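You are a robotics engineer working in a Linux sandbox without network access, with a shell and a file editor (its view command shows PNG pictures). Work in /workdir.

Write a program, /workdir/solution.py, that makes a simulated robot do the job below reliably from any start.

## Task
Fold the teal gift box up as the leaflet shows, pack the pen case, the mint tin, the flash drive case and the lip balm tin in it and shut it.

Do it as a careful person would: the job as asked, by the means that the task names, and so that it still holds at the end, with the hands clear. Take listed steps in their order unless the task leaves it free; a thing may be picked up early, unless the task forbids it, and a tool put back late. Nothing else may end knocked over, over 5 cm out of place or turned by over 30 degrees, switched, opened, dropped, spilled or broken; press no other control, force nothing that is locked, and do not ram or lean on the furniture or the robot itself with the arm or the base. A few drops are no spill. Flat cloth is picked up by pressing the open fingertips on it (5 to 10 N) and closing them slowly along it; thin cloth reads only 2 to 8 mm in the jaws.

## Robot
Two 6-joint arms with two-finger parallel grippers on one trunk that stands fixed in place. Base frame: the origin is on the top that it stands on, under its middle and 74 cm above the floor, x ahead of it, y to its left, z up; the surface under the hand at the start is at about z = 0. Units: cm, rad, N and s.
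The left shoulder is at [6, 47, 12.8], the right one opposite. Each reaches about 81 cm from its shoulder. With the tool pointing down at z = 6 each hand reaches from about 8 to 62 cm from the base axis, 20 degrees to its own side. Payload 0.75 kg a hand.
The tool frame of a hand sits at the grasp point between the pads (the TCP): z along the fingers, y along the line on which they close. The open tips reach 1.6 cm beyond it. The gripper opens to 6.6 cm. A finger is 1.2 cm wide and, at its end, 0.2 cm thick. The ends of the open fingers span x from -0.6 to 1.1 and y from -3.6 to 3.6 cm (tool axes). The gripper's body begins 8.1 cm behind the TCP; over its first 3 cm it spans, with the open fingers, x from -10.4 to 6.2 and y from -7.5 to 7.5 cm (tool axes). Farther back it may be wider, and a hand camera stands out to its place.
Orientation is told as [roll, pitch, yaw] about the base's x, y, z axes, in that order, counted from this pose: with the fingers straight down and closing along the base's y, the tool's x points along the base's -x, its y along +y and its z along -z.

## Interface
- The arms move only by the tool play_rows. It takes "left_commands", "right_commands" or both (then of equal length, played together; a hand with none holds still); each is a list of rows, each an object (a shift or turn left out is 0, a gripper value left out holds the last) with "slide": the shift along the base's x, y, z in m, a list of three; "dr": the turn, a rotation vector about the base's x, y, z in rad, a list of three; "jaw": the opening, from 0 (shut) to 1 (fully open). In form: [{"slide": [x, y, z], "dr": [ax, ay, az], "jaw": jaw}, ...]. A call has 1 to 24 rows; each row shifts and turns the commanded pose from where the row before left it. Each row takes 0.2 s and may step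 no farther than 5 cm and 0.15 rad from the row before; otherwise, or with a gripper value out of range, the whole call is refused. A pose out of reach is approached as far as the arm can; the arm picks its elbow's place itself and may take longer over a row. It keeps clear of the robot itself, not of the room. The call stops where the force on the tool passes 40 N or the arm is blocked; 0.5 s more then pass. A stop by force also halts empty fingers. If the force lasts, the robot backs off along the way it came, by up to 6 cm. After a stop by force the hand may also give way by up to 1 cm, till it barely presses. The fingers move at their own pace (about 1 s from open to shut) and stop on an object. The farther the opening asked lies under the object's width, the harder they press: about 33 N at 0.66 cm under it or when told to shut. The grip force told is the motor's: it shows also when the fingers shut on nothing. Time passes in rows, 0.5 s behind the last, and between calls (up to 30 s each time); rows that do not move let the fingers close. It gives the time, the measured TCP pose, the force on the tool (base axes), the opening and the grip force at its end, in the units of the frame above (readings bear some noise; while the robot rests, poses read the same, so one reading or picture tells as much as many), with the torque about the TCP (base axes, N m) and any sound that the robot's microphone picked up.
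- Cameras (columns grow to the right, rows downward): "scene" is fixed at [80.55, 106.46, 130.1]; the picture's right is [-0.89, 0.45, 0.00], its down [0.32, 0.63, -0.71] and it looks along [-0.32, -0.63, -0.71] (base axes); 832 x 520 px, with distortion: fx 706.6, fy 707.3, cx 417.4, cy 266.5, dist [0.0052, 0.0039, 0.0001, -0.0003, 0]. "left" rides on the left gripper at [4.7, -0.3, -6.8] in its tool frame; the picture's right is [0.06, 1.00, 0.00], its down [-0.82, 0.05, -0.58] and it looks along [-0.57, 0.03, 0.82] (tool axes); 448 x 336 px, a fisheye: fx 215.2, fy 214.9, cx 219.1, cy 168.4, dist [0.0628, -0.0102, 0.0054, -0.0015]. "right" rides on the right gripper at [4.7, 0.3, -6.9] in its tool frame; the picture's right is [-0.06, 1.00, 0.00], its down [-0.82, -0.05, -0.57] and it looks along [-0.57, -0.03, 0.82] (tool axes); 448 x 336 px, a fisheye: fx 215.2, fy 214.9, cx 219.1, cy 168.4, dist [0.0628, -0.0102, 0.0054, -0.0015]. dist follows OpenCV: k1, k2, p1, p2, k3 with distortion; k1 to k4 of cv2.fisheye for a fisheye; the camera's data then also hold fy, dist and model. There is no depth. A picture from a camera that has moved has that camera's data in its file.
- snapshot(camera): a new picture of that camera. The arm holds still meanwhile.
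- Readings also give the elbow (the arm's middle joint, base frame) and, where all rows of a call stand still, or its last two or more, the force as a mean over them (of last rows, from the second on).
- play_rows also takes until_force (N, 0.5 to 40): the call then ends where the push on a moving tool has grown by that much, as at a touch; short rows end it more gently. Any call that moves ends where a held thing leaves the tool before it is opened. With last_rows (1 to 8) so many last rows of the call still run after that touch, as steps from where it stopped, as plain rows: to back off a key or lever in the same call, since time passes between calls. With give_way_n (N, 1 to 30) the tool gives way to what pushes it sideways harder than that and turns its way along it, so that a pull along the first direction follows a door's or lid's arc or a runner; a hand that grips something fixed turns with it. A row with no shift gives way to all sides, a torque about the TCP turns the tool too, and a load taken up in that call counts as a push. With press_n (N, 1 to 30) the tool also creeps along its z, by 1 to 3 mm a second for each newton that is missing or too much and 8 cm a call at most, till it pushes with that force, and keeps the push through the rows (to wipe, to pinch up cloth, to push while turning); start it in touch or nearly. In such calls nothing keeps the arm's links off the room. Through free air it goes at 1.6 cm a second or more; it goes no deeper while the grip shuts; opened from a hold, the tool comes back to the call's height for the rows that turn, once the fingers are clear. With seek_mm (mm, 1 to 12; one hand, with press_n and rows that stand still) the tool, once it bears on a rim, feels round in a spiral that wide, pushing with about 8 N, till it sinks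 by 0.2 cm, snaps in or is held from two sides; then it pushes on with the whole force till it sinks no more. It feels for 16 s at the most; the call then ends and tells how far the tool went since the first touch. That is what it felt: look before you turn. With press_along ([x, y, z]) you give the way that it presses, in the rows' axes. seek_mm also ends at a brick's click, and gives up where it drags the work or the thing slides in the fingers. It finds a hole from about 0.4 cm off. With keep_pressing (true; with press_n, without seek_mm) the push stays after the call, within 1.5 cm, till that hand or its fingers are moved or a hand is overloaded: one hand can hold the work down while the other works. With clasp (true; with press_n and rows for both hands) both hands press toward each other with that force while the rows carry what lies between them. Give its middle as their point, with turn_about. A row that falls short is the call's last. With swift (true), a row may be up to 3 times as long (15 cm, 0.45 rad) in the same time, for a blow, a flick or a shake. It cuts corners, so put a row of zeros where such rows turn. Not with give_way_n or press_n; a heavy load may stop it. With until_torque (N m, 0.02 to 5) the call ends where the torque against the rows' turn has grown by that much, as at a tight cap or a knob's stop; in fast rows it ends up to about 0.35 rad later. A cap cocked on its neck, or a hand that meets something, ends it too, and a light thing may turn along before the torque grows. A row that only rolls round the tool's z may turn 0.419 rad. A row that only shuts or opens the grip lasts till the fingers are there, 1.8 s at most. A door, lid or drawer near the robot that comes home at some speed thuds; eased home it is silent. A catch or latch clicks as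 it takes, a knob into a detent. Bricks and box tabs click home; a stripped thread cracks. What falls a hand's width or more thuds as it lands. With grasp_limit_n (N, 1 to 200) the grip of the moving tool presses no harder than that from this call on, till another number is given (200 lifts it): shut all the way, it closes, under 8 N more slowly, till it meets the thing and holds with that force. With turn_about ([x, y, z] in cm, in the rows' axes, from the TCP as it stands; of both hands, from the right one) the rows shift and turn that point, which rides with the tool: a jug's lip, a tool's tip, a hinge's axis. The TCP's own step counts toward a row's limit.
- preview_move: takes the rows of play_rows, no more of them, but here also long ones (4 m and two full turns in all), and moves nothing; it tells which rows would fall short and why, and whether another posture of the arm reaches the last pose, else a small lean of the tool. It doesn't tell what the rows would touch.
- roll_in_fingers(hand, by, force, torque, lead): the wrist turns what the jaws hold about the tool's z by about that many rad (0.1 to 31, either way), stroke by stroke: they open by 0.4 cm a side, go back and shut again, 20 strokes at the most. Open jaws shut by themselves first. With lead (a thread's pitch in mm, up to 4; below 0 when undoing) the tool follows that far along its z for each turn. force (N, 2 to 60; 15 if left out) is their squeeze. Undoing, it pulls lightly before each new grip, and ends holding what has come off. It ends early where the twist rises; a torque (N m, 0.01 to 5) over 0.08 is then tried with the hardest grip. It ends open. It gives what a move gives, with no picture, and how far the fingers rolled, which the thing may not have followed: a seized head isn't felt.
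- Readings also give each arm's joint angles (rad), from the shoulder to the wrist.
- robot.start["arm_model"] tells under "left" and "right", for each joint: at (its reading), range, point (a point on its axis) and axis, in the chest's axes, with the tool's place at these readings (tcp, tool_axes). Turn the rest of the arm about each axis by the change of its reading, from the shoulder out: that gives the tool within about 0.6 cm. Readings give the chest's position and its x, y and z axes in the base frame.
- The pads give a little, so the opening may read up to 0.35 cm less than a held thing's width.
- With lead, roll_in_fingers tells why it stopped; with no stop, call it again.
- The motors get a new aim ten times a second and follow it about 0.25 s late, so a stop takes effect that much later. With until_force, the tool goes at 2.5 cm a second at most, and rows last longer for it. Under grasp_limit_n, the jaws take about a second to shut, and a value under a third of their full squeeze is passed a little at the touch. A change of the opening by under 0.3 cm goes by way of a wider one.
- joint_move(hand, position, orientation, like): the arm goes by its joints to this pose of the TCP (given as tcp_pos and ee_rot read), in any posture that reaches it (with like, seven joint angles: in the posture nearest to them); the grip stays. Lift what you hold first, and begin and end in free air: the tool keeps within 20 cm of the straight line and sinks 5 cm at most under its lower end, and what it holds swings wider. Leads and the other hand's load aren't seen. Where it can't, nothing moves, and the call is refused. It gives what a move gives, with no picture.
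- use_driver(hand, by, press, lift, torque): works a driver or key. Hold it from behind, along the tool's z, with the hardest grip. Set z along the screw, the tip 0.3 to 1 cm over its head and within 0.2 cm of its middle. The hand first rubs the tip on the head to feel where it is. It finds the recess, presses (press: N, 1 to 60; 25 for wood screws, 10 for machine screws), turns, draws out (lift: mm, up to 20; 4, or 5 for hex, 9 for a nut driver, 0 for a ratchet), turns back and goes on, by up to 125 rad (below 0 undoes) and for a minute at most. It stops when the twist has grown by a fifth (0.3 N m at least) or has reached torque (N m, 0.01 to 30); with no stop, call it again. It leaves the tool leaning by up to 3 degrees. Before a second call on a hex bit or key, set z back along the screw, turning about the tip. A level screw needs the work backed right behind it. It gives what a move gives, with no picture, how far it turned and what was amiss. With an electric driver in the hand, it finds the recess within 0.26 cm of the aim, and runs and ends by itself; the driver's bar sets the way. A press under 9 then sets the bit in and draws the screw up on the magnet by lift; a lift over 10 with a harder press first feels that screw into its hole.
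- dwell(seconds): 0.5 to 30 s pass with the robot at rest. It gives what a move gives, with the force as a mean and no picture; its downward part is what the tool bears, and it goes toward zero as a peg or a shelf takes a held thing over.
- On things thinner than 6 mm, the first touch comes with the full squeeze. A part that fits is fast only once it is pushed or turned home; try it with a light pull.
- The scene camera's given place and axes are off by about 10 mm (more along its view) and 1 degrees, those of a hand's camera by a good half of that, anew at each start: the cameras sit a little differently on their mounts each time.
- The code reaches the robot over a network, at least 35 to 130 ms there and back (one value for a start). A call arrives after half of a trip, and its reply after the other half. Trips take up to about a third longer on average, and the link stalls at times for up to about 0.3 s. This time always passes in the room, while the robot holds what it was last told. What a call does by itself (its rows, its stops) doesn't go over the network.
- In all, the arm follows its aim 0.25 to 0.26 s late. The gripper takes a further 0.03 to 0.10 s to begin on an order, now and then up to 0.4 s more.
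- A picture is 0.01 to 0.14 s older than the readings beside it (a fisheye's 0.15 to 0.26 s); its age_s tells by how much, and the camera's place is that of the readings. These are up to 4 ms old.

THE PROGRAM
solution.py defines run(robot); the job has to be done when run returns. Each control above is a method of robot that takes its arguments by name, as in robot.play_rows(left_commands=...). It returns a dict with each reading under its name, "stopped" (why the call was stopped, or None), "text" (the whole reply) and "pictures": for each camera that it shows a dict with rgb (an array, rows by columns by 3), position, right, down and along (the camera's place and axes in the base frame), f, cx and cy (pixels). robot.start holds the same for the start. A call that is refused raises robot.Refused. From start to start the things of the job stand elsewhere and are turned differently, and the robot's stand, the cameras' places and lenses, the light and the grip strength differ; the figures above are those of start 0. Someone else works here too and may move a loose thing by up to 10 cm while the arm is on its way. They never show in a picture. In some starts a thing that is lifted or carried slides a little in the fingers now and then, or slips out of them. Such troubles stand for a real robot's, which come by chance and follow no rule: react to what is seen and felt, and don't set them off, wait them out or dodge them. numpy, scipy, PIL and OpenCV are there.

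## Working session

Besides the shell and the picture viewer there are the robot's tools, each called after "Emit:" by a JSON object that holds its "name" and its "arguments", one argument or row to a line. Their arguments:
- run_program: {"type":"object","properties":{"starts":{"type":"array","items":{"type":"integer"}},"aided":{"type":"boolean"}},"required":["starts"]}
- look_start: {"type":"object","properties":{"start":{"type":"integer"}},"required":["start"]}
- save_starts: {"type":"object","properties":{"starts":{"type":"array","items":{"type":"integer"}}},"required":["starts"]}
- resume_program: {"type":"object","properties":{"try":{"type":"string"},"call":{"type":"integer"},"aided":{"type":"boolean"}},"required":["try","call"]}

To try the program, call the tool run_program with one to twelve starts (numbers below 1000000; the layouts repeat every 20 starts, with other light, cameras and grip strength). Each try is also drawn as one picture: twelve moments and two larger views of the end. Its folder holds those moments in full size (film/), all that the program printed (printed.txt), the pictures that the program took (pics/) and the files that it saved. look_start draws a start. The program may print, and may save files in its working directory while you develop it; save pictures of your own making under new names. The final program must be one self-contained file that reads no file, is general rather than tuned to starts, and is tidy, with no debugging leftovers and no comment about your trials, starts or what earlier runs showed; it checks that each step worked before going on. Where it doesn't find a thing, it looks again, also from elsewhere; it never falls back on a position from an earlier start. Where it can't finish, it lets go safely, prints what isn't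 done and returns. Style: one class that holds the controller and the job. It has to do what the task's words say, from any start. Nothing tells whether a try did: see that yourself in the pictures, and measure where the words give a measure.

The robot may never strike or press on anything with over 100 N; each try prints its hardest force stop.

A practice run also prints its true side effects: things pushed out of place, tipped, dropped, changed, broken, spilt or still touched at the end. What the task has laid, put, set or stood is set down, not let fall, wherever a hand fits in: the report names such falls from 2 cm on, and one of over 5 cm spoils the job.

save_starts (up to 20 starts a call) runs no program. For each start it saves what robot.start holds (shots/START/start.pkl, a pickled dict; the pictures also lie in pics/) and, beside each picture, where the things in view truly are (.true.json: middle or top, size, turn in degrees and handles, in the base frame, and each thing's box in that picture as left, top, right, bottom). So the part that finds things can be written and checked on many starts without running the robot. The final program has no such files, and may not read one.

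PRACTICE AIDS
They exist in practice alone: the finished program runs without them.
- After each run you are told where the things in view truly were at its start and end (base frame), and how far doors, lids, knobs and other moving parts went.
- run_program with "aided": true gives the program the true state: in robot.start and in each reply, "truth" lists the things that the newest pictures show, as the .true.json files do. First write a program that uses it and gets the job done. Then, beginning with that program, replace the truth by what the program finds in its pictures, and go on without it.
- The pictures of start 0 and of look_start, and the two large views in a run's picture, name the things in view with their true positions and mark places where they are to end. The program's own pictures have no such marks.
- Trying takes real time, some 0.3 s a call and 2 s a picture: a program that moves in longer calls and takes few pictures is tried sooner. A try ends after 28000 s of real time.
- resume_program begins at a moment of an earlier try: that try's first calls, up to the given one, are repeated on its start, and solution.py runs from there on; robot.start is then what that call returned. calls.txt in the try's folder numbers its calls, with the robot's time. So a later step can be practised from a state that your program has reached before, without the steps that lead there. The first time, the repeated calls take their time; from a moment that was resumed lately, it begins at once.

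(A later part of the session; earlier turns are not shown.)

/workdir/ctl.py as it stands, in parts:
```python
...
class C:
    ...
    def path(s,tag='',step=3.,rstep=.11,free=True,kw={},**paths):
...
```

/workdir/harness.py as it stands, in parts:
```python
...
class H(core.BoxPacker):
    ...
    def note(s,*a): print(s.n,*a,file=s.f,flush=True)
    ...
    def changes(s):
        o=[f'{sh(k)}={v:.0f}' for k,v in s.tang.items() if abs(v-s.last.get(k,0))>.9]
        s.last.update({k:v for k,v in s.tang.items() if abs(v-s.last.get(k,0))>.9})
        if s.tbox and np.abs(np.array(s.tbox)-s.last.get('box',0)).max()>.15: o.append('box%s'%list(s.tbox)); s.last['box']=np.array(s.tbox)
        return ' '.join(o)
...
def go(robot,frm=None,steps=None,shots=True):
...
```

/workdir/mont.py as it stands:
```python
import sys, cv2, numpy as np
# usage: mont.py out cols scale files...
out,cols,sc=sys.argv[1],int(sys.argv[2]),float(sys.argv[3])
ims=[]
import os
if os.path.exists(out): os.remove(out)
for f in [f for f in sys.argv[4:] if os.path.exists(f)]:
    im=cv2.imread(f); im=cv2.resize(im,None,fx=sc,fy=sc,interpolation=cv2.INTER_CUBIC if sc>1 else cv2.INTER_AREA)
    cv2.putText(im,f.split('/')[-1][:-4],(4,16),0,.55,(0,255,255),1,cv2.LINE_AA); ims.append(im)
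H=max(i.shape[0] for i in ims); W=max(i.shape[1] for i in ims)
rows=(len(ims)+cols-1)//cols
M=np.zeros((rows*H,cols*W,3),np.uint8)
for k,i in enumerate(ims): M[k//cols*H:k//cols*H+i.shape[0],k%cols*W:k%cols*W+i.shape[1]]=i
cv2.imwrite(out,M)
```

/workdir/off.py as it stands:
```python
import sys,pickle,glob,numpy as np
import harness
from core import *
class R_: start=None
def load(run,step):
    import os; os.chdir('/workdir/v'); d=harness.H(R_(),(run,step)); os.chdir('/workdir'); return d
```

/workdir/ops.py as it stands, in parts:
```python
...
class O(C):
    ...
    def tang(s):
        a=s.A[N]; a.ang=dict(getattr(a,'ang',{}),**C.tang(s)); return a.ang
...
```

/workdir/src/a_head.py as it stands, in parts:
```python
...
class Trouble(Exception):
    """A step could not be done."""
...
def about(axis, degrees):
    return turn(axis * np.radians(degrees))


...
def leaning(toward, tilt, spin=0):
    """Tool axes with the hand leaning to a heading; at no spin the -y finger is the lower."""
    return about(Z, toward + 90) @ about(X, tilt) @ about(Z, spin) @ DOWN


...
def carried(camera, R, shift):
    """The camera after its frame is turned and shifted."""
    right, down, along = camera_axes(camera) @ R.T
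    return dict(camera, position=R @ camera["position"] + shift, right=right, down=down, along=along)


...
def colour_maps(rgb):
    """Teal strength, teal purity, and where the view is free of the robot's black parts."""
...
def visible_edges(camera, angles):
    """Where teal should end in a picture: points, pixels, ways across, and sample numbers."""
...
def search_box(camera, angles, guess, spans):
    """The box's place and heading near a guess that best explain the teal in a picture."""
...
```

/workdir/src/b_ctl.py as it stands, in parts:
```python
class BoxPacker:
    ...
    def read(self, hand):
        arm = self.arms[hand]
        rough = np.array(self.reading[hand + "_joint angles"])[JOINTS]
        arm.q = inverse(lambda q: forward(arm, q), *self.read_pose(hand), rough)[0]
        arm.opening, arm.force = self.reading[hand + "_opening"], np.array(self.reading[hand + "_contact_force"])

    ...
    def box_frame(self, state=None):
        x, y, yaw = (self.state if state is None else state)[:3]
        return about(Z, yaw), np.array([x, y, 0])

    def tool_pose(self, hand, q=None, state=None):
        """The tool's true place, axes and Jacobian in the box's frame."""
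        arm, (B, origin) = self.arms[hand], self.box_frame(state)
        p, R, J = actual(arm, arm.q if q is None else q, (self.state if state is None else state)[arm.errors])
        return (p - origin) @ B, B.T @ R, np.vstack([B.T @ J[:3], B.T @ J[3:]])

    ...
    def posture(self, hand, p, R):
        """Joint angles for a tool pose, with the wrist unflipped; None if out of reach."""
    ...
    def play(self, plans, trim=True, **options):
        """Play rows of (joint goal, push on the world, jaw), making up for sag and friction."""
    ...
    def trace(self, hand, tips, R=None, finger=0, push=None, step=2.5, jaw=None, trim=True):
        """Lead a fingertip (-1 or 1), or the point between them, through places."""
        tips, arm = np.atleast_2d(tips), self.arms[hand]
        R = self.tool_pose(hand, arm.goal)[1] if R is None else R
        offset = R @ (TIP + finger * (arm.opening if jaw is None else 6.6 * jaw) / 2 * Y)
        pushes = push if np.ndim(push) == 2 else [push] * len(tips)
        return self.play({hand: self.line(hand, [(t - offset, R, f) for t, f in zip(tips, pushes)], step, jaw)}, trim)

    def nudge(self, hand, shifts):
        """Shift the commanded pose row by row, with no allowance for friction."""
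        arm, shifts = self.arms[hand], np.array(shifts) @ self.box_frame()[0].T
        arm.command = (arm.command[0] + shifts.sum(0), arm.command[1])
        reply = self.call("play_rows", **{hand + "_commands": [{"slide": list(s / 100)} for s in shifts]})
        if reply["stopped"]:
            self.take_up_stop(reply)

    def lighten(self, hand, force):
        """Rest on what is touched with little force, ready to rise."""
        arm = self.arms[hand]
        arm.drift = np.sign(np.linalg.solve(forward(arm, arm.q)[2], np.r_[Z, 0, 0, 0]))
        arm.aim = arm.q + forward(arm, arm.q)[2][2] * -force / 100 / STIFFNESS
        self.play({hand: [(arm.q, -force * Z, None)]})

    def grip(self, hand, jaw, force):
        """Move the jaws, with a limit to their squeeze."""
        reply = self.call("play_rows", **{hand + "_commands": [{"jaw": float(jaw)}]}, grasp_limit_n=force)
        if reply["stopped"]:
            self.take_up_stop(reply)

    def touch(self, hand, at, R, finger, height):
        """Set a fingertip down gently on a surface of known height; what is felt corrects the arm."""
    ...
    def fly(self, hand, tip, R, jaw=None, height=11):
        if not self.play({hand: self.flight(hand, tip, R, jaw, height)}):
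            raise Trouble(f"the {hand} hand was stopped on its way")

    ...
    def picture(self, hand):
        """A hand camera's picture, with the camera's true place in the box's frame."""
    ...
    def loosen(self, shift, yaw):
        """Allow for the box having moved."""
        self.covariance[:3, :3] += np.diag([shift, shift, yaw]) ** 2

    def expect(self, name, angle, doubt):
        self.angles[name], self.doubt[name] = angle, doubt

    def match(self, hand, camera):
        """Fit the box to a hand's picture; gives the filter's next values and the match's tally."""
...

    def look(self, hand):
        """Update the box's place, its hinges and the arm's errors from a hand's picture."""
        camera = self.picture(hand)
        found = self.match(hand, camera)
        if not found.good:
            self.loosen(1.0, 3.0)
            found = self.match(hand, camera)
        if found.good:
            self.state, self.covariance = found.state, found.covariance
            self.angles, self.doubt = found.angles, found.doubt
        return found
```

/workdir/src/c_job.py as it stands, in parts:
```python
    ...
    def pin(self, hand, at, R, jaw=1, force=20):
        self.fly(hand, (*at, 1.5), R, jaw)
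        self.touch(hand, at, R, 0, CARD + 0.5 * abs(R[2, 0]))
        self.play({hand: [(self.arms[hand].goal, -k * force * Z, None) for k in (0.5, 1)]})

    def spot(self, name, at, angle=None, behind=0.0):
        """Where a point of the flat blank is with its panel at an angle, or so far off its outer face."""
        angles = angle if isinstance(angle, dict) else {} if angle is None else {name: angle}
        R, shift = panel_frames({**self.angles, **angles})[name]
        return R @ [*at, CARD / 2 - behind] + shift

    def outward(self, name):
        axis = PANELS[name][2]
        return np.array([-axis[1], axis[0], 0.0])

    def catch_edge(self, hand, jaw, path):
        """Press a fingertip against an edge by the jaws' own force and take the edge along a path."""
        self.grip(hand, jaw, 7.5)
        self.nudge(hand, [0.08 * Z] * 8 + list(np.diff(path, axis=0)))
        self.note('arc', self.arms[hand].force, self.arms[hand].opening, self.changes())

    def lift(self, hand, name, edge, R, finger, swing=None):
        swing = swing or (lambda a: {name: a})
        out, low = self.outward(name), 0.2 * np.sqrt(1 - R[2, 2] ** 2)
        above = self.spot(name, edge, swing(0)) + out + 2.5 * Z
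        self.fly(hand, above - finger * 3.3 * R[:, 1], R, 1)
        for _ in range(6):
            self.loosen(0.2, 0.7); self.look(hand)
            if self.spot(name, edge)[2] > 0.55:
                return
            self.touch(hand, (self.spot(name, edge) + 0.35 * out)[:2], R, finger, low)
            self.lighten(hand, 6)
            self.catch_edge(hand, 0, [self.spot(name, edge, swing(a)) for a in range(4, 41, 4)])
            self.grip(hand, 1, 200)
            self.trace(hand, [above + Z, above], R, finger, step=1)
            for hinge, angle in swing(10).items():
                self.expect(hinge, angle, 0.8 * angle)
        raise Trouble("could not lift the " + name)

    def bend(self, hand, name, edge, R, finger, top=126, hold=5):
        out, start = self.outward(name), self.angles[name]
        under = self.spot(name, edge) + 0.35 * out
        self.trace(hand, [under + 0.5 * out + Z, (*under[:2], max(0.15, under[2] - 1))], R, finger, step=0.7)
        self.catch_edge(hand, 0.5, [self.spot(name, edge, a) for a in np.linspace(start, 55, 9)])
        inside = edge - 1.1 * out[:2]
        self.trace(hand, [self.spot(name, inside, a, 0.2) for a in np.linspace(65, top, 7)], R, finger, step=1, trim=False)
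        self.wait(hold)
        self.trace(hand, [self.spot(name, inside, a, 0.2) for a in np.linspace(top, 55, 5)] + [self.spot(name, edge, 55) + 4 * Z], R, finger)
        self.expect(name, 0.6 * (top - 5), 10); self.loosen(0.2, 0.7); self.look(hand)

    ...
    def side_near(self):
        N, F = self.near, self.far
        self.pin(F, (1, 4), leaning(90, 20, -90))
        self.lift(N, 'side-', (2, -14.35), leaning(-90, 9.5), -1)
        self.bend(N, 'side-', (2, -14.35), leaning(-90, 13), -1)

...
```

```bash
cd /workdir; cat > solution.py <<'E'
import sys; sys.path.insert(0,'/workdir')
import harness
from core import *
def exp(s):
    N=s.near; A=s.arms[N]; edge=(16.95,-2)
    for n in('top','inner'): s.expect(n,0,1)
    s.loosen(1,3)
    for tilt,light,lim in [(9.5,6,7.5),(9.5,None,7.5),(5.5,6,7.5),(5.5,None,7.5),(9.5,None,7.5),(5.5,None,7.5),(9.5,10,7.5),(5.5,10,7.5),(5.5,None,5),(9.5,None,5)]:
        R=leaning(0,tilt,180); above=np.array([18,-2,2.5])
        s.trace(N,above,R,1,jaw=1); s.loosen(.3,1); s.look(N)
        s.touch(N,(17.3,-2),R,1,0.2*np.sin(np.radians(tilt)))
        o=[]; rec=lambda t:o.append(f"{t} {s.tip(N,1)[[0,2]]} F{A.force[[0,2]].round()} o{A.opening:.1f} a{s.tang['front']+s.tang['top']+s.tang['inner']:.0f}")
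        rec('T')
        if light: s.lighten(N,light); rec('L')
        s.grip(N,0,lim); rec('G')
        s.nudge(N,[0.08*Z]*8); rec('U1')
        s.nudge(N,[0.12*Z]*8); rec('U2')
        s.note('EXP',tilt,light,lim,' | '.join(o),s.tbox[:2])
        s.grip(N,1,200)
harness.H.exp=exp
def run(robot): harness.go(robot,frm=('030_start6','front_up'),steps=['exp'],shots=False)
E
```

```text
(no output)
```

Emit:
{"name": "resume_program", "arguments": {
  "try": "030_start6",
  "call": 175,
  "aided": true
}}

```text
start 6: the program ran to its end; ended at 513 s after 121 calls; force stops 0; side effects: gift box is still touched; picture: runs/032_start6/film.png
truly, at the start (base frame, cm): teal gift box middle [20.0, -17.0, 0.2], turned 90.0 degrees; pen case middle [23.3, 23.2, 1.4], turned -73.0 degrees; teal gift box inside top [19.8, -17.0, 0.3], turned 90.0 degrees; mint tin middle [14.9, 25.2, 1.3], turned -73.0 degrees; flash drive case middle [17.4, 16.9, 1.4], turned -73.0 degrees; lip balm tin middle [8.8, 18.8, 1.4], turned -73.0 degrees; teal gift box right front ear middle [29.7, -5.0, 0.2], turned to -0.0 degrees (shut 90.0, open 0.0); teal gift box inner wall middle [34.8, -17.0, 0.2], turned to 0.0 degrees (shut 90.0, open 0.0); teal gift box wall top middle [32.2, -17.0, 0.2], turned to -0.0 degrees (shut 90.0, open 0.0); teal gift box front wall middle [29.5, -17.0, 0.2], turned to -0.0 degrees (shut 90.0, open 0.0); teal gift box right side middle [20.0, -5.0, 0.2], turned to 0.0 degrees (shut 90.0, open 0.0); gift tray middle [15.7, 20.9, 0.6], turned -73.0 degrees; teal gift box right back ear middle [10.5, -5.0, 0.2], turned to 0.0 degrees (shut 90.0, open 0.0); teal gift box left front ear middle [29.7, -29.0, 0.2], turned to -0.0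 degrees (shut 90.0, open 0.0); teal gift box back wall middle [10.4, -17.0, 0.2], turned to -0.0 degrees (shut 90.0, open 0.0); teal gift box left side middle [20.0, -29.0, 0.2], turned to 0.0 degrees (shut 90.0, open 0.0)
truly, at the end (base frame, cm): teal gift box middle [17.0, -16.6, 0.2], turned 76.0 degrees; pen case middle [23.3, 23.2, 1.4], turned -73.0 degrees; teal gift box inside top [16.8, -16.6, 0.3], turned 76.0 degrees; mint tin middle [14.9, 25.2, 1.3], turned -73.0 degrees; flash drive case middle [17.4, 16.9, 1.4], turned -73.0 degrees; lip balm tin middle [8.8, 18.8, 1.4], turned -73.0 degrees; teal gift box inner wall middle [31.4, -20.2, 0.4], turned to 0.8 degrees (shut 90.0, open 0.0); teal gift box wall top middle [28.8, -19.6, 0.2], turned to 1.0 degrees (shut 90.0, open 0.0); teal gift box front wall middle [26.2, -18.9, 0.2], turned to 0.8 degrees (shut 90.0, open 0.0); teal gift box back wall middle [7.8, -14.3, 0.2], turned to 0.1 degrees (shut 90.0, open 0.0); teal gift box right back ear middle [11.8, -7.1, 3.2], turned to 77.3 degrees (shut 90.0, open 0.0); teal gift box left front ear middle [22.2, -26.0, 3.4], turned to 78.8 degrees (shut 90.0, open 0.0); teal gift box right side middle [19.5, -6.5, 2.4], turned to 72.0 degrees (shut 90.0, open 0.0); teal gift box left back ear middle [7.9, -22.6, 3.3], turned to 78.5 degrees (shut 90.0, open 0.0); teal gift box left side middle [14.4, -26.8, 2.4], turned to 69.1 degrees (shut 90.0, open 0.0); teal gift box right front ear middle [26.1, -11.0, 3.3], turned to 77.5 degrees (shut 90.0, open 0.0)
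truly, parts that move: teal gift box right front ear turns from 90 (shut) to 0 (open) degrees: -0 at the start, -0 to 77.7 on the way, 77.5 at the end; teal gift box inner wall turns from 90 (shut) to 0 (open) degrees: 0 at the start, 0 to 4.9 on the way, 0.8 at the end; teal gift box wall top turns from 90 (shut) to 0 (open) degrees: -0 at the start, -0.1 to 5.5 on the way, 1 at the end; teal gift box front wall turns from 90 (shut) to 0 (open) degrees: -0 at the start, -0 to 5.9 on the way, 0.8 at the end; teal gift box right side turns from 90 (shut) to 0 (open) degrees: 0 at the start, 0 to 72.2 on the way, 72 at the end; teal gift box right back ear turns from 90 (shut) to 0 (open) degrees: 0 at the start, 0 to 77.4 on the way, 77.3 at the end; teal gift box left front ear turns from 90 (shut) to 0 (open) degrees: -0 at the start, -0 to 78.9 on the way, 78.8 at the end; teal gift box back wall turns from 90 (shut) to 0 (open) degrees: -0 at the start, -0 to 0.1 on the way, 0.1 at the end
```

```bash
cd /workdir; W=300 ./L | grep -E "EXP|touch r|TXT|TROU|Err"
```

```text
184 touch r e[ 0.1 -0.1  0.3] F[ 1 -2 13] 
184 touch right -0.06 [ 0.9 -1.6 12.9]
188 EXP 9.5 6 7.5 T [17.39  0.03] F[ 1. 13.] o6.5 a0 | L [17.38  0.01] F[2. 3.] o6.5 a0 | G [14.51  0.55] F[ 3. -2.] o0.1 a0 | U1 [14.18  0.64] F[-1. -4.] o0.1 a0 | U2 [14.28  1.64] F[ 0. -4.] o0.1 a0 (19.0, -16.4)
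196 touch right -0.01 [ 0.1 -1.2  6.4]
199 EXP 9.5 None 7.5 T [17.13  0.03] F[0. 6.] o6.6 a0 | G [16.7   0.17] F[6. 0.] o3.9 a1 | U1 [16.52  0.19] F[ 8. -2.] o3.9 a1 | U2 [16.43  0.51] F[10. -4.] o3.9 a3 (18.6, -16.4)
208 touch right -0.03 [-0.3  0.1 10.1]
212 EXP 5.5 6 7.5 T [17.25  0.02] F[-0. 10.] o6.5 a2 | L [17.26 -0.01] F[3. 0.] o6.6 a2 | G [16.65  0.33] F[11. -2.] o3.5 a4 | U1 [16.6   0.69] F[ 9. -3.] o3.5 a7 | U2 [16.42  1.7 ] F[ 9. -4.] o3.0 a16 (18.3, -16.5)
220 touch right -0.02 [-0.3  0.1  5.6]
223 EXP 5.5 None 7.5 T [17.3   0.02] F[-0.  6.] o6.6 a1 | G [16.72  0.09] F[8. 0.] o3.5 a2 | U1 [16.6   0.12] F[10. -2.] o3.5 a2 | U2 [16.52  0.52] F[10. -4.] o3.5 a4 (18.0, -16.5)
232 touch right -0.01 [-0.7 -1.5  7.9]
235 EXP 9.5 None 7.5 T [17.31  0.03] F[-1.  8.] o6.5 a2 | G [16.73  0.11] F[6. 0.] o3.5 a3 | U1 [16.68  0.13] F[ 8. -2.] o3.5 a3 | U2 [16.52  0.45] F[11. -5.] o3.6 a5 (17.7, -16.6)
244 touch r e[0.  0.1 0.2] F[ 1 -1 13] 
244 touch right -0.05 [ 1.  -0.8 13.1]
247 EXP 5.5 None 7.5 T [17.33  0.01] F[ 1. 13.] o6.5 a3 | G [16.87  0.03] F[8. 6.] o4.3 a4 | U1 [16.8   0.02] F[ 7. -2.] o4.3 a4 | U2 [16.62  0.23] F[10. -4.] o4.3 a5 (17.5, -16.6)
255 touch right -0.02 [-0.2 -1.6  8.4]
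259 EXP 9.5 10 7.5 T [17.21  0.03] F[-0.  8.] o6.6 a4 | L [17.21  0.01] F[-2.  2.] o6.5 a4 | G [16.72  0.43] F[ 8. -2.] o3.0 a6 | U1 [16.66  0.53] F[11. -4.] o2.9 a6 | U2 [16.48  1.5 ] F[ 9. -4.] o2.7 a16 (17.4, -16.6)
266 touch right -0.03 [ 2.5  1.4 11.9]
270 EXP 5.5 10 7.5 T [17.31  0.02] F[ 2. 12.] o6.6 a2 | L [17.31  0.01] F[-1.  1.] o6.6 a2 | G [16.78  0.32] F[ 9. -1.] o3.1 a3 | U1 [16.78  0.45] F[10. -4.] o3.0 a4 | U2 [16.63  1.49] F[10. -4.] o2.9 a14 (17.2, -16.6)
279 touch right -0.01 [ 0.2 -1.7  7. ]
282 EXP 5.5 None 5 T [17.3   0.02] F[0. 7.] o6.6 a2 | G [16.91 -0.01] F[8. 2.] o4.4 a2 | U1 [16.84  0.  ] F[ 9. -3.] o4.4 a2 | U2 [16.72  0.47] F[ 9. -4.] o4.4 a5 (17.1, -16.6)
292 touch r e[0.  0.1 0.3] F[ 0  0 12] 
292 touch right -0.06 [ 0.  -0.4 12.4]
295 EXP 9.5 None 5 T [17.31  0.03] F[ 0. 12.] o6.5 a3 | G [16.87  0.04] F[7. 4.] o4.3 a2 | U1 [16.79  0.03] F[ 8. -3.] o4.3 a3 | U2 [16.66  0.36] F[ 9. -4.] o4.3 a5 (17.0, -16.6)
```

```bash
cd /workdir; python - <<'E'
s=open('src/b_ctl.py').read()
a=s.index("    def lighten("); b=s.index("    def grip(")
s=s[:a]+'''    def seat(self, hand, push):
        """Rest on what is touched so that the fingertip stays down, lightly, under a sideways push."""
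        arm = self.arms[hand]
        J = self.tool_pose(hand)[2]
        yields = J[:3] @ (J[:3] / STIFFNESS).T
        down = -np.clip(6 + yields[2] @ push / yields[2, 2] * -1, -6, 10) * Z
        arm.drift = np.sign(np.linalg.solve(J, np.r_[-Z, 0, 0, 0]))
        arm.aim = arm.q + J[:3].T @ down / 100 / STIFFNESS
        self.note('seat', down[2])
        self.play({hand: [(arm.q, down, None)]})

'''+s[b:]
open('src/b_ctl.py','w').write(s)
E
cat > t10.py <<'E'
from off import *
d=load('030_start6','front_up')
for h,tip,R,push in [(d.near,(2,-14.7,0),leaning(-90,8),Y),(d.near,(17.3,-2,0),leaning(0,8,180),-X),(d.far,(0,14.7,0),leaning(90,8,180),-Y)]:
    q=d.posture(h,np.array(tip)-R@TIP,R); J=d.tool_pose(h,q)[2]; C=J[:3]@(J[:3]/STIFFNESS).T/100
    print(h,q,'deflection by reaction of 10N',C@(-10*push),'c',C[2]@push/C[2,2],'kz',1/C[2,2])
E
python t10.py
```

```text
right [ 0.76 -0.23  2.63  0.08  0.69  0.72] deflection by reaction of 10N [-0.26 -0.89 -0.35] c 1.0494888732729937 kz 30.232654699284215
right [0.7  0.42 1.73 0.03 1.14 2.3 ] deflection by reaction of 10N [ 1.48 -0.43  0.23] c -0.30086610523041984 kz 13.262196253682669
left [ 1.29  0.59  1.44 -0.02  1.02  1.22] deflection by reaction of 10N [ 0.48  1.14 -0.56] c 0.47836037349881383 kz 8.559377231638212
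```

```bash
cd /workdir; python - <<'E'
s=open('src/b_ctl.py').read()
s=s.replace("6 + yields[2] @ push / yields[2, 2] * -1","6 - yields[2] @ push / yields[2, 2]").replace("        self.note('seat', down[2])\n","")
open('src/b_ctl.py','w').write(s)
s=open('src/c_job.py').read()
a=s.index("    def catch_edge("); b=s.index("    def bend(")
s=s[:a]+'''    def catch_edge(self, hand, jaw, path):
        """Press a fingertip against an edge by the jaws' own force and take the edge along a path."""
        self.grip(hand, jaw, 7.5)
        floor = self.tip(hand)[2]
        self.note('caught', self.arms[hand].force, self.arms[hand].opening, self.tip(hand, 1)[2], self.tip(hand, -1)[2])
        if self.arms[hand].opening > 1:
            for _ in range(8):
                self.nudge(hand, [0.1 * Z] * 4)
                if self.tip(hand)[2] > floor + 0.3:
                    break
            self.nudge(hand, np.diff(path, axis=0))
        self.note('arc', self.arms[hand].force, self.arms[hand].opening, self.changes())

    def lift(self, hand, name, edge, R, finger, swing=None, top=41):
        swing = swing or (lambda a: {name: a})
        out, low = self.outward(name), 0.2 * np.sqrt(1 - R[2, 2] ** 2)
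        above = self.spot(name, edge, swing(0)) + out + 2.5 * Z
        self.fly(hand, above - finger * 3.3 * R[:, 1], R, 1)
        for _ in range(6):
            self.loosen(0.2, 0.7); self.look(hand)
            if self.spot(name, edge)[2] > 0.55:
                return
            self.touch(hand, (self.spot(name, edge) + 0.35 * out)[:2], R, finger, low)
            self.seat(hand, -10 * out)
            self.catch_edge(hand, 0, [self.spot(name, edge, swing(a)) for a in range(4, top, 4)])
            self.grip(hand, 1, 200)
            self.trace(hand, [above + Z, above], R, finger, step=1)
            if top < 20: return
            for hinge, angle in swing(10).items():
                self.expect(hinge, angle, 0.8 * angle)
        raise Trouble("could not lift the " + name)

'''+s[b:]
s=s.replace("9.5","8")
open('src/c_job.py','w').write(s)
E
cat > solution.py <<'E'
import sys; sys.path.insert(0,'/workdir')
import harness
from core import *
def exp(s):
    N,F=s.near,s.far
    for k in range(3):
        s.pin(F, (1, 4), leaning(90, 20, -90))
        s.lift(N, 'side-', (2, -14.35), leaning(-90, 8), -1, top=9)
        s.fly(F, (0, 14, 11), leaning(90, 15, 180))
        s.pin(N, (0, -4), leaning(-90, 12, -90))
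        s.lift(F, 'side+', (0, 14.35), leaning(90, 8, 180), 1, top=9)
        s.fly(N, (0, -14, 11), leaning(-90, 12)); s.loosen(.5,1); s.look(N)
harness.H.exp=exp
def run(robot): harness.go(robot,steps=['find_blank','exp'],shots=False)
E
```

```text
(no output)
```

Emit:
{"name": "run_program", "arguments": {
  "starts": [1,8],
  "aided": true
}}

```text
start 1: the program ran to its end; ended at 19 s after 15 calls; force stops 0; side effects: none; picture: runs/033_start1/film.png
truly, at the start (base frame, cm): teal gift box middle [30.0, -17.0, 0.2], turned 90.0 degrees; pen case middle [13.5, 29.6, 1.4], turned 51.0 degrees; teal gift box inside top [29.8, -17.0, 0.3], turned 90.0 degrees; mint tin middle [16.6, 21.5, 1.3], turned 51.0 degrees; flash drive case middle [22.0, 28.3, 1.4], turned 51.0 degrees; lip balm tin middle [25.3, 20.1, 1.4], turned 51.0 degrees; teal gift box right side middle [30.0, -5.0, 0.2], turned to 0.0 degrees (shut 90.0, open 0.0); teal gift box right front ear middle [39.7, -5.0, 0.2], turned to -0.0 degrees (shut 90.0, open 0.0); teal gift box front wall middle [39.5, -17.0, 0.2], turned to -0.0 degrees (shut 90.0, open 0.0); teal gift box wall top middle [42.2, -17.0, 0.2], turned to -0.0 degrees (shut 90.0, open 0.0); teal gift box right back ear middle [20.5, -5.0, 0.2], turned to 0.0 degrees (shut 90.0, open 0.0); teal gift box inner wall middle [44.8, -17.0, 0.2], turned to 0.0 degrees (shut 90.0, open 0.0); teal gift box back wall middle [20.4, -17.0, 0.2], turned to -0.0 degrees (shut 90.0, open 0.0); gift tray middle [19.7, 24.6, 0.6], turned 51.0 degrees; teal gift box left side middle [30.0, -29.0, 0.2], turned to 0.0 degrees (shut 90.0, open 0.0); teal gift box left front ear middle [39.7, -29.0, 0.2], turned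 to -0.0 degrees (shut 90.0, open 0.0)
truly, at the end (base frame, cm): teal gift box middle [30.0, -17.0, 0.2], turned 90.0 degrees; pen case middle [13.5, 29.6, 1.4], turned 51.0 degrees; teal gift box inside top [29.8, -17.0, 0.3], turned 90.0 degrees; mint tin middle [16.6, 21.5, 1.3], turned 51.0 degrees; flash drive case middle [22.0, 28.3, 1.4], turned 51.0 degrees; lip balm tin middle [25.3, 20.1, 1.4], turned 51.0 degrees; teal gift box right side middle [30.0, -5.0, 0.2], turned to 0.0 degrees (shut 90.0, open 0.0); teal gift box left side middle [30.0, -29.0, 0.2], turned to 0.0 degrees (shut 90.0, open 0.0); teal gift box left front ear middle [39.7, -29.0, 0.2], turned to -0.0 degrees (shut 90.0, open 0.0); teal gift box right front ear middle [39.7, -5.0, 0.2], turned to -0.0 degrees (shut 90.0, open 0.0); teal gift box right back ear middle [20.5, -5.0, 0.2], turned to 0.0 degrees (shut 90.0, open 0.0); teal gift box left back ear middle [20.5, -29.0, 0.2], turned to 0.0 degrees (shut 90.0, open 0.0); teal gift box front wall middle [39.5, -17.0, 0.2], turned to -0.0 degrees (shut 90.0, open 0.0); teal gift box wall top middle [42.2, -17.0, 0.2], turned to -0.0 degrees (shut 90.0, open 0.0); teal gift box inner wall middle [44.8, -17.0, 0.2], turned to 0.0 degrees (shut 90.0, open 0.0); teal gift box back wall middle [20.4, -17.0, 0.2], turned to -0.0 degrees (shut 90.0, open 0.0)
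truly, parts that move: teal gift box right side turns from 90 (shut) to 0 (open) degrees: 0 at the start, 0 to 0 on the way, 0 at the end; teal gift box right front ear turns from 90 (shut) to 0 (open) degrees: -0 at the start, -0 to -0 on the way, -0 at the end; teal gift box front wall turns from 90 (shut) to 0 (open) degrees: -0 at the start, -0 to -0 on the way, -0 at the end; teal gift box wall top turns from 90 (shut) to 0 (open) degrees: -0 at the start, -0 to -0 on the way, -0 at the end; teal gift box right back ear turns from 90 (shut) to 0 (open) degrees: 0 at the start, 0 to 0 on the way, 0 at the end; teal gift box inner wall turns from 90 (shut) to 0 (open) degrees: 0 at the start, 0 to 0 on the way, 0 at the end; teal gift box back wall turns from 90 (shut) to 0 (open) degrees: -0 at the start, -0 to -0 on the way, -0 at the end; teal gift box left side turns from 90 (shut) to 0 (open) degrees: 0 at the start, 0 to 0 on the way, 0 at the end

start 8: the program ran to its end; ended at 225 s after 133 calls; force stops 0; side effects: none; picture: runs/033_start8/film.png
truly, at the start (base frame, cm): teal gift box middle [20.0, -12.0, 0.2], turned 90.0 degrees; pen case middle [22.8, 31.9, 1.4], turned 10.0 degrees; teal gift box inside top [19.8, -12.0, 0.3], turned 90.0 degrees; mint tin middle [19.9, 23.8, 1.3], turned 10.0 degrees; flash drive case middle [28.4, 25.3, 1.4], turned 10.0 degrees; lip balm tin middle [25.5, 16.9, 1.4], turned 10.0 degrees; teal gift box left front ear middle [29.7, -24.0, 0.2], turned to -0.0 degrees (shut 90.0, open 0.0); gift tray middle [24.3, 24.0, 0.6], turned 10.0 degrees; teal gift box left side middle [20.0, -24.0, 0.2], turned to 0.0 degrees (shut 90.0, open 0.0); teal gift box inner wall middle [34.8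, -12.0, 0.2], turned to 0.0 degrees (shut 90.0, open 0.0); teal gift box wall top middle [32.2, -12.0, 0.2], turned to -0.0 degrees (shut 90.0, open 0.0); teal gift box front wall middle [29.5, -12.0, 0.2], turned to -0.0 degrees (shut 90.0, open 0.0); teal gift box left back ear middle [10.5, -24.0, 0.2], turned to 0.0 degrees (shut 90.0, open 0.0); teal gift box right front ear middle [29.7, 0.0, 0.2], turned to -0.0 degrees (shut 90.0, open 0.0)
truly, at the end (base frame, cm): teal gift box middle [19.3, -11.0, 0.2], turned 90.0 degrees; pen case middle [22.8, 31.9, 1.4], turned 10.0 degrees; teal gift box inside top [19.1, -11.0, 0.3], turned 90.0 degrees; mint tin middle [19.9, 23.8, 1.3], turned 10.0 degrees; flash drive case middle [28.4, 25.3, 1.4], turned 10.0 degrees; lip balm tin middle [25.5, 16.9, 1.4], turned 10.0 degrees; teal gift box right side middle [19.4, 1.1, 0.2], turned to -0.0 degrees (shut 90.0, open 0.0); teal gift box right front ear middle [29.1, 1.0, 0.2], turned to 0.0 degrees (shut 90.0, open 0.0); teal gift box right back ear middle [9.9, 1.1, 0.2], turned to 0.1 degrees (shut 90.0, open 0.0); teal gift box front wall middle [28.8, -11.0, 0.2], turned to 0.0 degrees (shut 90.0, open 0.0); teal gift box left side middle [19.2, -23.0, 0.2], turned to 0.1 degrees (shut 90.0, open 0.0); teal gift box wall top middle [31.5, -11.1, 0.2], turned to -0.0 degrees (shut 90.0, open 0.0); teal gift box back wall middle [9.8, -10.9, 0.2], turned to -0.0 degrees (shut 90.0, open 0.0); teal gift box left front ear middle [28.9, -23.0, 0.2], turned to 0.1 degrees (shut 90.0, open 0.0); teal gift box inner wall middle [34.1, -11.1, 0.2], turned to -0.0 degrees (shut 90.0, open 0.0); teal gift box left back ear middle [9.7, -22.9, 0.2], turned to 0.1 degrees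 (shut 90.0, open 0.0)
truly, parts that move: teal gift box left front ear turns from 90 (shut) to 0 (open) degrees: -0 at the start, -0 to 0.1 on the way, 0.1 at the end; teal gift box left side turns from 90 (shut) to 0 (open) degrees: 0 at the start, 0 to 0.1 on the way, 0.1 at the end; teal gift box inner wall turns from 90 (shut) to 0 (open) degrees: 0 at the start, 0 to 0 on the way, -0 at the end; teal gift box wall top turns from 90 (shut) to 0 (open) degrees: -0 at the start, -0 to -0 on the way, -0 at the end; teal gift box front wall turns from 90 (shut) to 0 (open) degrees: -0 at the start, -0 to 0.1 on the way, 0 at the end; teal gift box left back ear turns from 90 (shut) to 0 (open) degrees: 0 at the start, 0 to 0.1 on the way, 0.1 at the end; teal gift box right front ear turns from 90 (shut) to 0 (open) degrees: -0 at the start, -0 to 0.1 on the way, 0 at the end; teal gift box left lid wing turns from 90 (shut) to 0 (open) degrees: 0 at the start, 0 to 0 on the way, 0 at the end
```

```bash
cd /workdir; W=300 ./L 2 | grep -E "##|caught|arc|TXT|TROU|Err"
```

```text
## runs/033_start1
15 TROUBLE the left hand cannot reach its place
## runs/033_start8
29 caught [ 0.4 -0.3  2.3] 0.0 0.41703193513561687 0.41703193513561687
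29 arc [ 0.4 -0.3  2.3] 0.0 
46 caught [-0.5  3.5  0.1] 0.02 0.21544059453196818 0.21900288932549494
46 arc [-0.5  3.5  0.1] 0.02 
68 caught [1.  1.5 2.8] 0.0 0.3963801306179693 0.3963801306179693
68 arc [1.  1.5 2.8] 0.0 
86 caught [ 0.5 -1.1  1.7] 0.02 0.1564576511882234 0.15921073996765034
86 arc [ 0.5 -1.1  1.7] 0.02 
108 caught [1.3 1.4 2. ] 0.0 0.41612986265247764 0.41612986265247764
108 arc [1.3 1.4 2. ] 0.0 
128 caught [-0.1  1.4  2.4] 0.0 0.15382954338476496 0.15382954338476496
128 arc [-0.1  1.4  2.4] 0.0 
```

```bash
cd /workdir; W=200 ./L 1 | head -40; python mont.py v/m.png 2 1.4 runs/033_start8/p02?r.png runs/033_start8/p04?l.png
```

```text
## runs/033_start8
0 ===== find_blank 0.0
1 find_blank  box[20.0, -12.0, 0.2, 90.0, 0]
8 look r BAD 76/231 d [ 1.33  2.37 -0.51] 
8 look r BAD 76/232 d [ 1.42  2.31 -0.52] 
10 look l BAD 93/238 d [-2.1   2.09  2.59] 
10 look l BAD 92/236 d [-2.14  2.08  2.53] 
13 look r BAD 81/231 d [ 2.55  1.98 -1.18] 
13 look r BAD 84/228 d [ 2.47  1.97 -1.13] 
15 look l BAD 32/169 d [ 1.16  0.55 -0.61] 
15 look l BAD 34/169 d [ 1.17  0.56 -0.63] 
15 ===== exp 19.4
19 touch left 0.2 [ 0.3 -1.5  9.6]
20 exp l e[-0.   0.1 -0.1] F[  3 -15  21] 
23 look r BAD 16/127 d [ 1.91  1.13 -0.3 ] 
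23 look r BAD 16/133 d [ 1.92  1.1  -0.33] 
27 touch r e[-0.   0.   0.1] F[-1 -1 19] 
27 touch right 0.03 [-0.7 -1.3 19.1]
28 lift r e[0. 0. 0.] F[ 1 -3 16] 
29 caught [ 0.4 -0.3  2.3] 0.0 0.41703193513561687 0.41703193513561687
29 arc [ 0.4 -0.3  2.3] 0.0 
32 exp  box[19.9, -11.2, 0.2, 91.0, 0]
38 touch right 0.1 [-0.9 -1.9  8.9]
39 exp r e[-0. -0. -0.] F[ 3  8 17] 
42 look l BAD 27/125 d [ 0.3  -0.16 -0.02] 
42 look l BAD 27/126 d [ 0.27 -0.18 -0.01] 
44 touch left 0.34 [0.9 0.9 6.8]
46 caught [-0.5  3.5  0.1] 0.02 0.21544059453196818 0.21900288932549494
46 arc [-0.5  3.5  0.1] 0.02 
49 exp  box[19.7, -11.6, 0.2, 90.0, 0]
51 look r BAD 64/219 d [ 1.2   1.95 -0.39] 
51 look r BAD 61/222 d [-0.05  2.53 -0.42] 
58 touch left -0.07 [ 0.9 -2.8 10.1]
59 exp l e[-0.  0. -0.] F[  4 -17  21] 
60 lift  box[19.7, -11.4, 0.2, 90.0, 0]
62 look r BAD 17/139 d [1.76 0.7  0.05] 
62 look r BAD 17/138 d [1.77 0.69 0.06] 
66 touch r e[-0.  -0.   0.1] F[-1 -2 13] 
66 touch right 0.01 [-0.7 -2.2 13.3]
67 lift r e[-0. -0. -0.] F[ 0 -3 16] 
```

View /workdir/v/m.png

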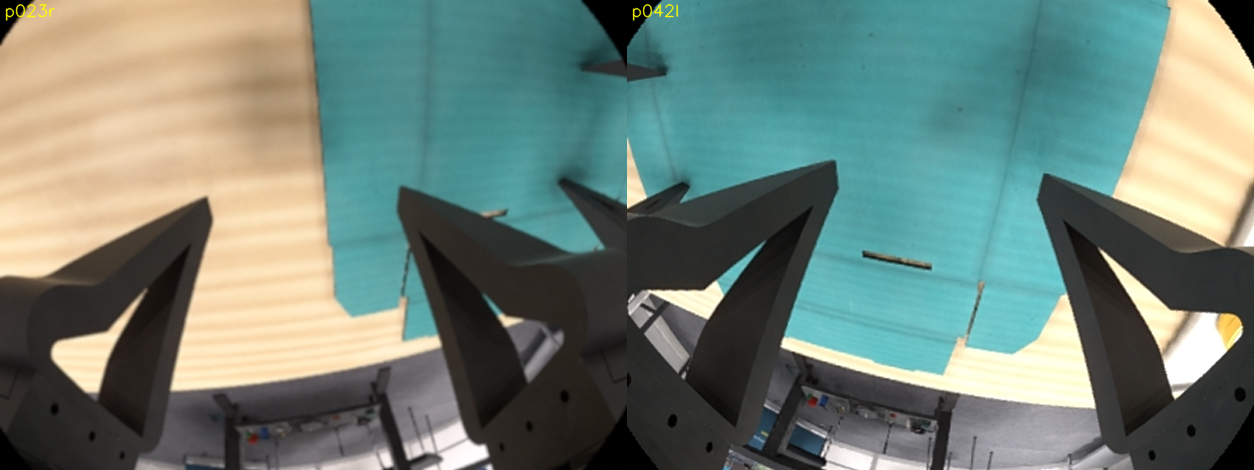

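```bash
cd /workdir; cat > viz.py <<'E'
from off import *
def restore(run,k):
    import os
    P=pickle.load(open(glob.glob(f'/workdir/runs/{run}*/pics.pkl')[0],'rb')); P=[p for p in P if p[0]==k][0]
    os.chdir('/workdir/v'); d=harness.H.__new__(harness.H); d.__dict__.update(P[3]); d.f=sys.stdout; d.pics=[]; os.chdir('/workdir')
    return d,P[1],P[2]
def draw(cam,angles,sc=2):
    im=cv2.resize(cam['rgb'][:,:,::-1],None,fx=sc,fy=sc,interpolation=cv2.INTER_CUBIC)
    px=visible_edges(cam,angles)[1]
    for p in px: cv2.circle(im,tuple(((p+.5)*sc).astype(int)),1,(0,0,255),-1)
    return im
E
cat > t10.py <<'E'
from viz import *
ims=[]
for k in (8,10):
    d,h,cam=restore('033_start8',k); print(d.state[:3],d.arms[h].mount[1],d.arms[h].mount[0]['position'])
    ims.append(draw(cam,d.angles,1.4)); m=colour_maps(cam['rgb']); print(np.percentile(m[1],[10,50,70,80,90]))
    print(search_box(cam,d.angles,np.zeros(3),(10,24)))
cv2.imwrite('v/m.png',np.hstack(ims))
E
python t10.py
```

```text
[ 20.5 -15.5   0. ] 1.0 [ 5.3   0.41 -7.37]
[-0.16 -0.05 -0.01  0.    0.46]
(np.float64(0.4783503907525023), array([-1. ,  3.5,  2. ]))
[ 20.5 -15.5   0. ] 1.0 [ 4.29 -0.45 -7.12]
[-0.17 -0.02  0.02  0.46  0.49]
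(np.float64(0.47757702023091536), array([ 0.5,  4. , -2. ]))
```

View /workdir/v/m.png

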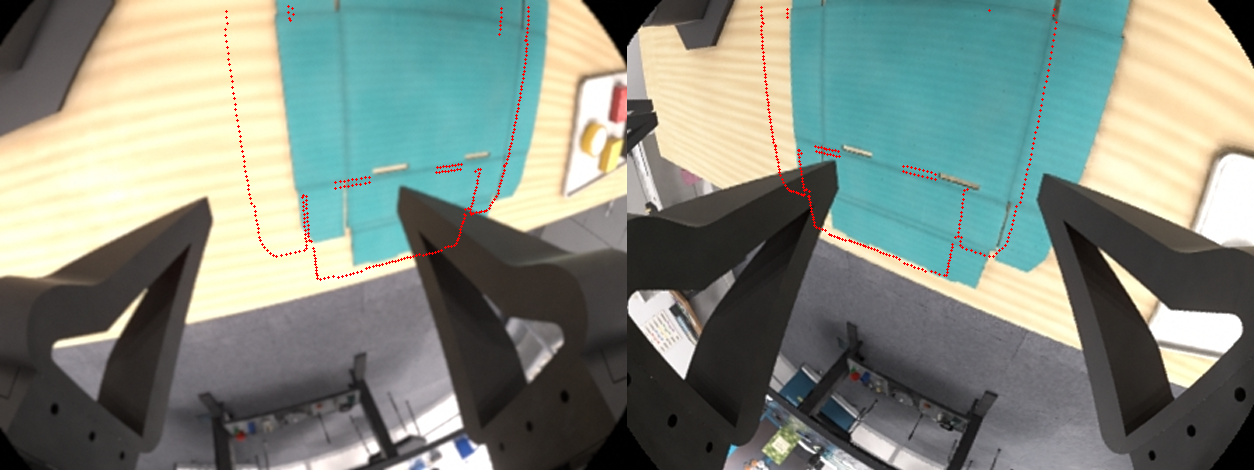

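```bash
cd /workdir; python - <<'E'
s=open('src/b_ctl.py').read()
a=s.index("    def look(")
s=s[:a]+'''    def look(self, hand, slip=0.25):
        """Update the box's place, its hinges and the arm's errors from a hand's picture."""
        camera, before = self.picture(hand), self.state
        self.loosen(slip, 3 * slip)
        found = self.match(hand, camera)
        if not found.good:
            x, y, yaw = search_box(camera, self.angles, np.zeros(3), (12, 40))[1]
            B, self.state = self.box_frame()[0], before.copy()
            self.state[:3] += B @ [x, y, 0] + yaw * Z
            self.loosen(1.0, 3.0)
            found = self.match(hand, carried(camera, about(Z, -yaw), about(Z, -yaw) @ [-x, -y, 0]))
        if not found.good:
            self.state = before
            raise Trouble(f"the {hand} hand's camera does not show the box as expected")
        self.state, self.covariance = found.state, found.covariance
        self.angles, self.doubt = found.angles, found.doubt
        return found
'''
open('src/b_ctl.py','w').write(s)
s=open('src/c_job.py').read()
s=s.replace("self.loosen(0.2, 0.7); ","").replace("self.pin(F, (1, 4), leaning(90, 20, -90))","self.pin(F, (1, 4), leaning(80, 28, -90))")
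open('src/c_job.py','w').write(s)
E
sed -i 's/leaning(90, 20, -90)/leaning(80, 28, -90)/' solution.py
```

```text
(no output)
```

Emit:
{"name": "run_program", "arguments": {
  "starts": [1,8],
  "aided": true
}}

```text
start 1: the program ran to its end; ended at 280 s after 161 calls; force stops 0; side effects: none; picture: runs/034_start1/film.png
truly, at the start (base frame, cm): teal gift box middle [30.0, -17.0, 0.2], turned 90.0 degrees; pen case middle [13.5, 29.6, 1.4], turned 51.0 degrees; teal gift box inside top [29.8, -17.0, 0.3], turned 90.0 degrees; mint tin middle [16.6, 21.5, 1.3], turned 51.0 degrees; flash drive case middle [22.0, 28.3, 1.4], turned 51.0 degrees; lip balm tin middle [25.3, 20.1, 1.4], turned 51.0 degrees; teal gift box right side middle [30.0, -5.0, 0.2], turned to 0.0 degrees (shut 90.0, open 0.0); teal gift box right front ear middle [39.7, -5.0, 0.2], turned to -0.0 degrees (shut 90.0, open 0.0); teal gift box front wall middle [39.5, -17.0, 0.2], turned to -0.0 degrees (shut 90.0, open 0.0); teal gift box wall top middle [42.2, -17.0, 0.2], turned to -0.0 degrees (shut 90.0, open 0.0); teal gift box right back ear middle [20.5, -5.0, 0.2], turned to 0.0 degrees (shut 90.0, open 0.0); teal gift box inner wall middle [44.8, -17.0, 0.2], turned to 0.0 degrees (shut 90.0, open 0.0); teal gift box back wall middle [20.4, -17.0, 0.2], turned to -0.0 degrees (shut 90.0, open 0.0); gift tray middle [19.7, 24.6, 0.6], turned 51.0 degrees; teal gift box left side middle [30.0, -29.0, 0.2], turned to 0.0 degrees (shut 90.0, open 0.0); teal gift box left front ear middle [39.7, -29.0, 0.2], turned to -0.0 degrees (shut 90.0, open 0.0)
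truly, at the end (base frame, cm): teal gift box middle [28.5, -15.9, 0.2], turned 88.0 degrees; pen case middle [13.5, 29.6, 1.4], turned 51.0 degrees; teal gift box inside top [28.4, -15.9, 0.3], turned 88.0 degrees; mint tin middle [16.6, 21.5, 1.3], turned 51.0 degrees; flash drive case middle [22.0, 28.3, 1.4], turned 51.0 degrees; lip balm tin middle [25.3, 20.1, 1.4], turned 51.0 degrees; teal gift box right side middle [29.0, -3.9, 0.2], turned to 0.3 degrees (shut 90.0, open 0.0); teal gift box right front ear middle [38.8, -4.3, 0.2], turned to 0.1 degrees (shut 90.0, open 0.0); teal gift box right back ear middle [19.6, -3.5, 0.2], turned to 0.1 degrees (shut 90.0, open 0.0); teal gift box left side middle [28.0, -27.9, 0.2], turned to 0.4 degrees (shut 90.0, open 0.0); teal gift box left front ear middle [37.8, -28.3, 0.2], turned to 0.1 degrees (shut 90.0, open 0.0); teal gift box left back ear middle [18.6, -27.5, 0.2], turned to 0.4 degrees (shut 90.0, open 0.0); teal gift box front wall middle [38.0, -16.3, 0.2], turned to 0.1 degrees (shut 90.0, open 0.0); teal gift box back wall middle [19.0, -15.5, 0.2], turned to 0.0 degrees (shut 90.0, open 0.0); teal gift box wall top middle [40.7, -16.4, 0.2], turned to -0.0 degrees (shut 90.0, open 0.0); teal gift box inner wall middle [43.4, -16.5, 0.2], turned to -0.0 degrees (shut 90.0, open 0.0)
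truly, parts that move: teal gift box right side turns from 90 (shut) to 0 (open) degrees: 0 at the start, 0 to 8.4 on the way, 0.3 at the end; teal gift box right front ear turns from 90 (shut) to 0 (open) degrees: -0 at the start, -0 to 0.2 on the way, 0.1 at the end; teal gift box front wall turns from 90 (shut) to 0 (open) degrees: -0 at the start, -0 to 0.2 on the way, 0.1 at the end; teal gift box wall top turns from 90 (shut) to 0 (open) degrees: -0 at the start, -0 to -0 on the way, -0 at the end; teal gift box right back ear turns from 90 (shut) to 0 (open) degrees: 0 at the start, 0 to 0.1 on the way, 0.1 at the end; teal gift box inner wall turns from 90 (shut) to 0 (open) degrees: 0 at the start, 0 to 0 on the way, -0 at the end; teal gift box back wall turns from 90 (shut) to 0 (open) degrees: -0 at the start, -0 to 0.1 on the way, 0 at the end; teal gift box left side turns from 90 (shut) to 0 (open) degrees: 0 at the start, 0 to 13.4 on the way, 0.4 at the end

start 8: the program ran to its end; ended at 279 s after 166 calls; force stops 0; side effects: none; picture: runs/034_start8/film.png
truly, at the start (base frame, cm): teal gift box middle [20.0, -12.0, 0.2], turned 90.0 degrees; pen case middle [22.8, 31.9, 1.4], turned 10.0 degrees; teal gift box inside top [19.8, -12.0, 0.3], turned 90.0 degrees; mint tin middle [19.9, 23.8, 1.3], turned 10.0 degrees; flash drive case middle [28.4, 25.3, 1.4], turned 10.0 degrees; lip balm tin middle [25.5, 16.9, 1.4], turned 10.0 degrees; teal gift box left front ear middle [29.7, -24.0, 0.2], turned to -0.0 degrees (shut 90.0, open 0.0); gift tray middle [24.3, 24.0, 0.6], turned 10.0 degrees; teal gift box left side middle [20.0, -24.0, 0.2], turned to 0.0 degrees (shut 90.0, open 0.0); teal gift box inner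 wall middle [34.8, -12.0, 0.2], turned to 0.0 degrees (shut 90.0, open 0.0); teal gift box wall top middle [32.2, -12.0, 0.2], turned to -0.0 degrees (shut 90.0, open 0.0); teal gift box front wall middle [29.5, -12.0, 0.2], turned to -0.0 degrees (shut 90.0, open 0.0); teal gift box left back ear middle [10.5, -24.0, 0.2], turned to 0.0 degrees (shut 90.0, open 0.0); teal gift box right front ear middle [29.7, 0.0, 0.2], turned to -0.0 degrees (shut 90.0, open 0.0)
truly, at the end (base frame, cm): teal gift box middle [19.0, -11.1, 0.2], turned 89.0 degrees; pen case middle [22.8, 31.9, 1.4], turned 10.0 degrees; teal gift box inside top [18.8, -11.1, 0.3], turned 89.0 degrees; mint tin middle [19.9, 23.8, 1.3], turned 10.0 degrees; flash drive case middle [28.4, 25.3, 1.4], turned 10.0 degrees; lip balm tin middle [25.5, 16.9, 1.4], turned 10.0 degrees; teal gift box right side middle [19.1, 0.9, 0.2], turned to 0.0 degrees (shut 90.0, open 0.0); teal gift box right front ear middle [28.9, 0.8, 0.2], turned to 0.1 degrees (shut 90.0, open 0.0); teal gift box right back ear middle [9.7, 1.0, 0.2], turned to 0.1 degrees (shut 90.0, open 0.0); teal gift box left side middle [18.8, -23.1, 0.2], turned to 0.1 degrees (shut 90.0, open 0.0); teal gift box left front ear middle [28.6, -23.2, 0.2], turned to 0.1 degrees (shut 90.0, open 0.0); teal gift box left back ear middle [9.3, -22.9, 0.2], turned to 0.1 degrees (shut 90.0, open 0.0); teal gift box front wall middle [28.5, -11.2, 0.2], turned to 0.1 degrees (shut 90.0, open 0.0); teal gift box back wall middle [9.5, -10.9, 0.2], turned to -0.0 degrees (shut 90.0, open 0.0); teal gift box wall top middle [31.2, -11.2, 0.2], turned to -0.0 degrees (shut 90.0, open 0.0); teal gift box inner wall middle [33.8, -11.3, 0.2],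 turned to -0.0 degrees (shut 90.0, open 0.0)
truly, parts that move: teal gift box left front ear turns from 90 (shut) to 0 (open) degrees: -0 at the start, -0 to 0.1 on the way, 0.1 at the end; teal gift box left side turns from 90 (shut) to 0 (open) degrees: 0 at the start, 0 to 10.6 on the way, 0.1 at the end; teal gift box inner wall turns from 90 (shut) to 0 (open) degrees: 0 at the start, 0 to 0 on the way, -0 at the end; teal gift box wall top turns from 90 (shut) to 0 (open) degrees: -0 at the start, -0 to -0 on the way, -0 at the end; teal gift box front wall turns from 90 (shut) to 0 (open) degrees: -0 at the start, -0 to 0.1 on the way, 0.1 at the end; teal gift box left back ear turns from 90 (shut) to 0 (open) degrees: 0 at the start, 0 to 0.1 on the way, 0.1 at the end; teal gift box right front ear turns from 90 (shut) to 0 (open) degrees: -0 at the start, -0 to 0.2 on the way, 0.1 at the end; teal gift box left lid wing turns from 90 (shut) to 0 (open) degrees: 0 at the start, 0 to 0 on the way, 0 at the end
```

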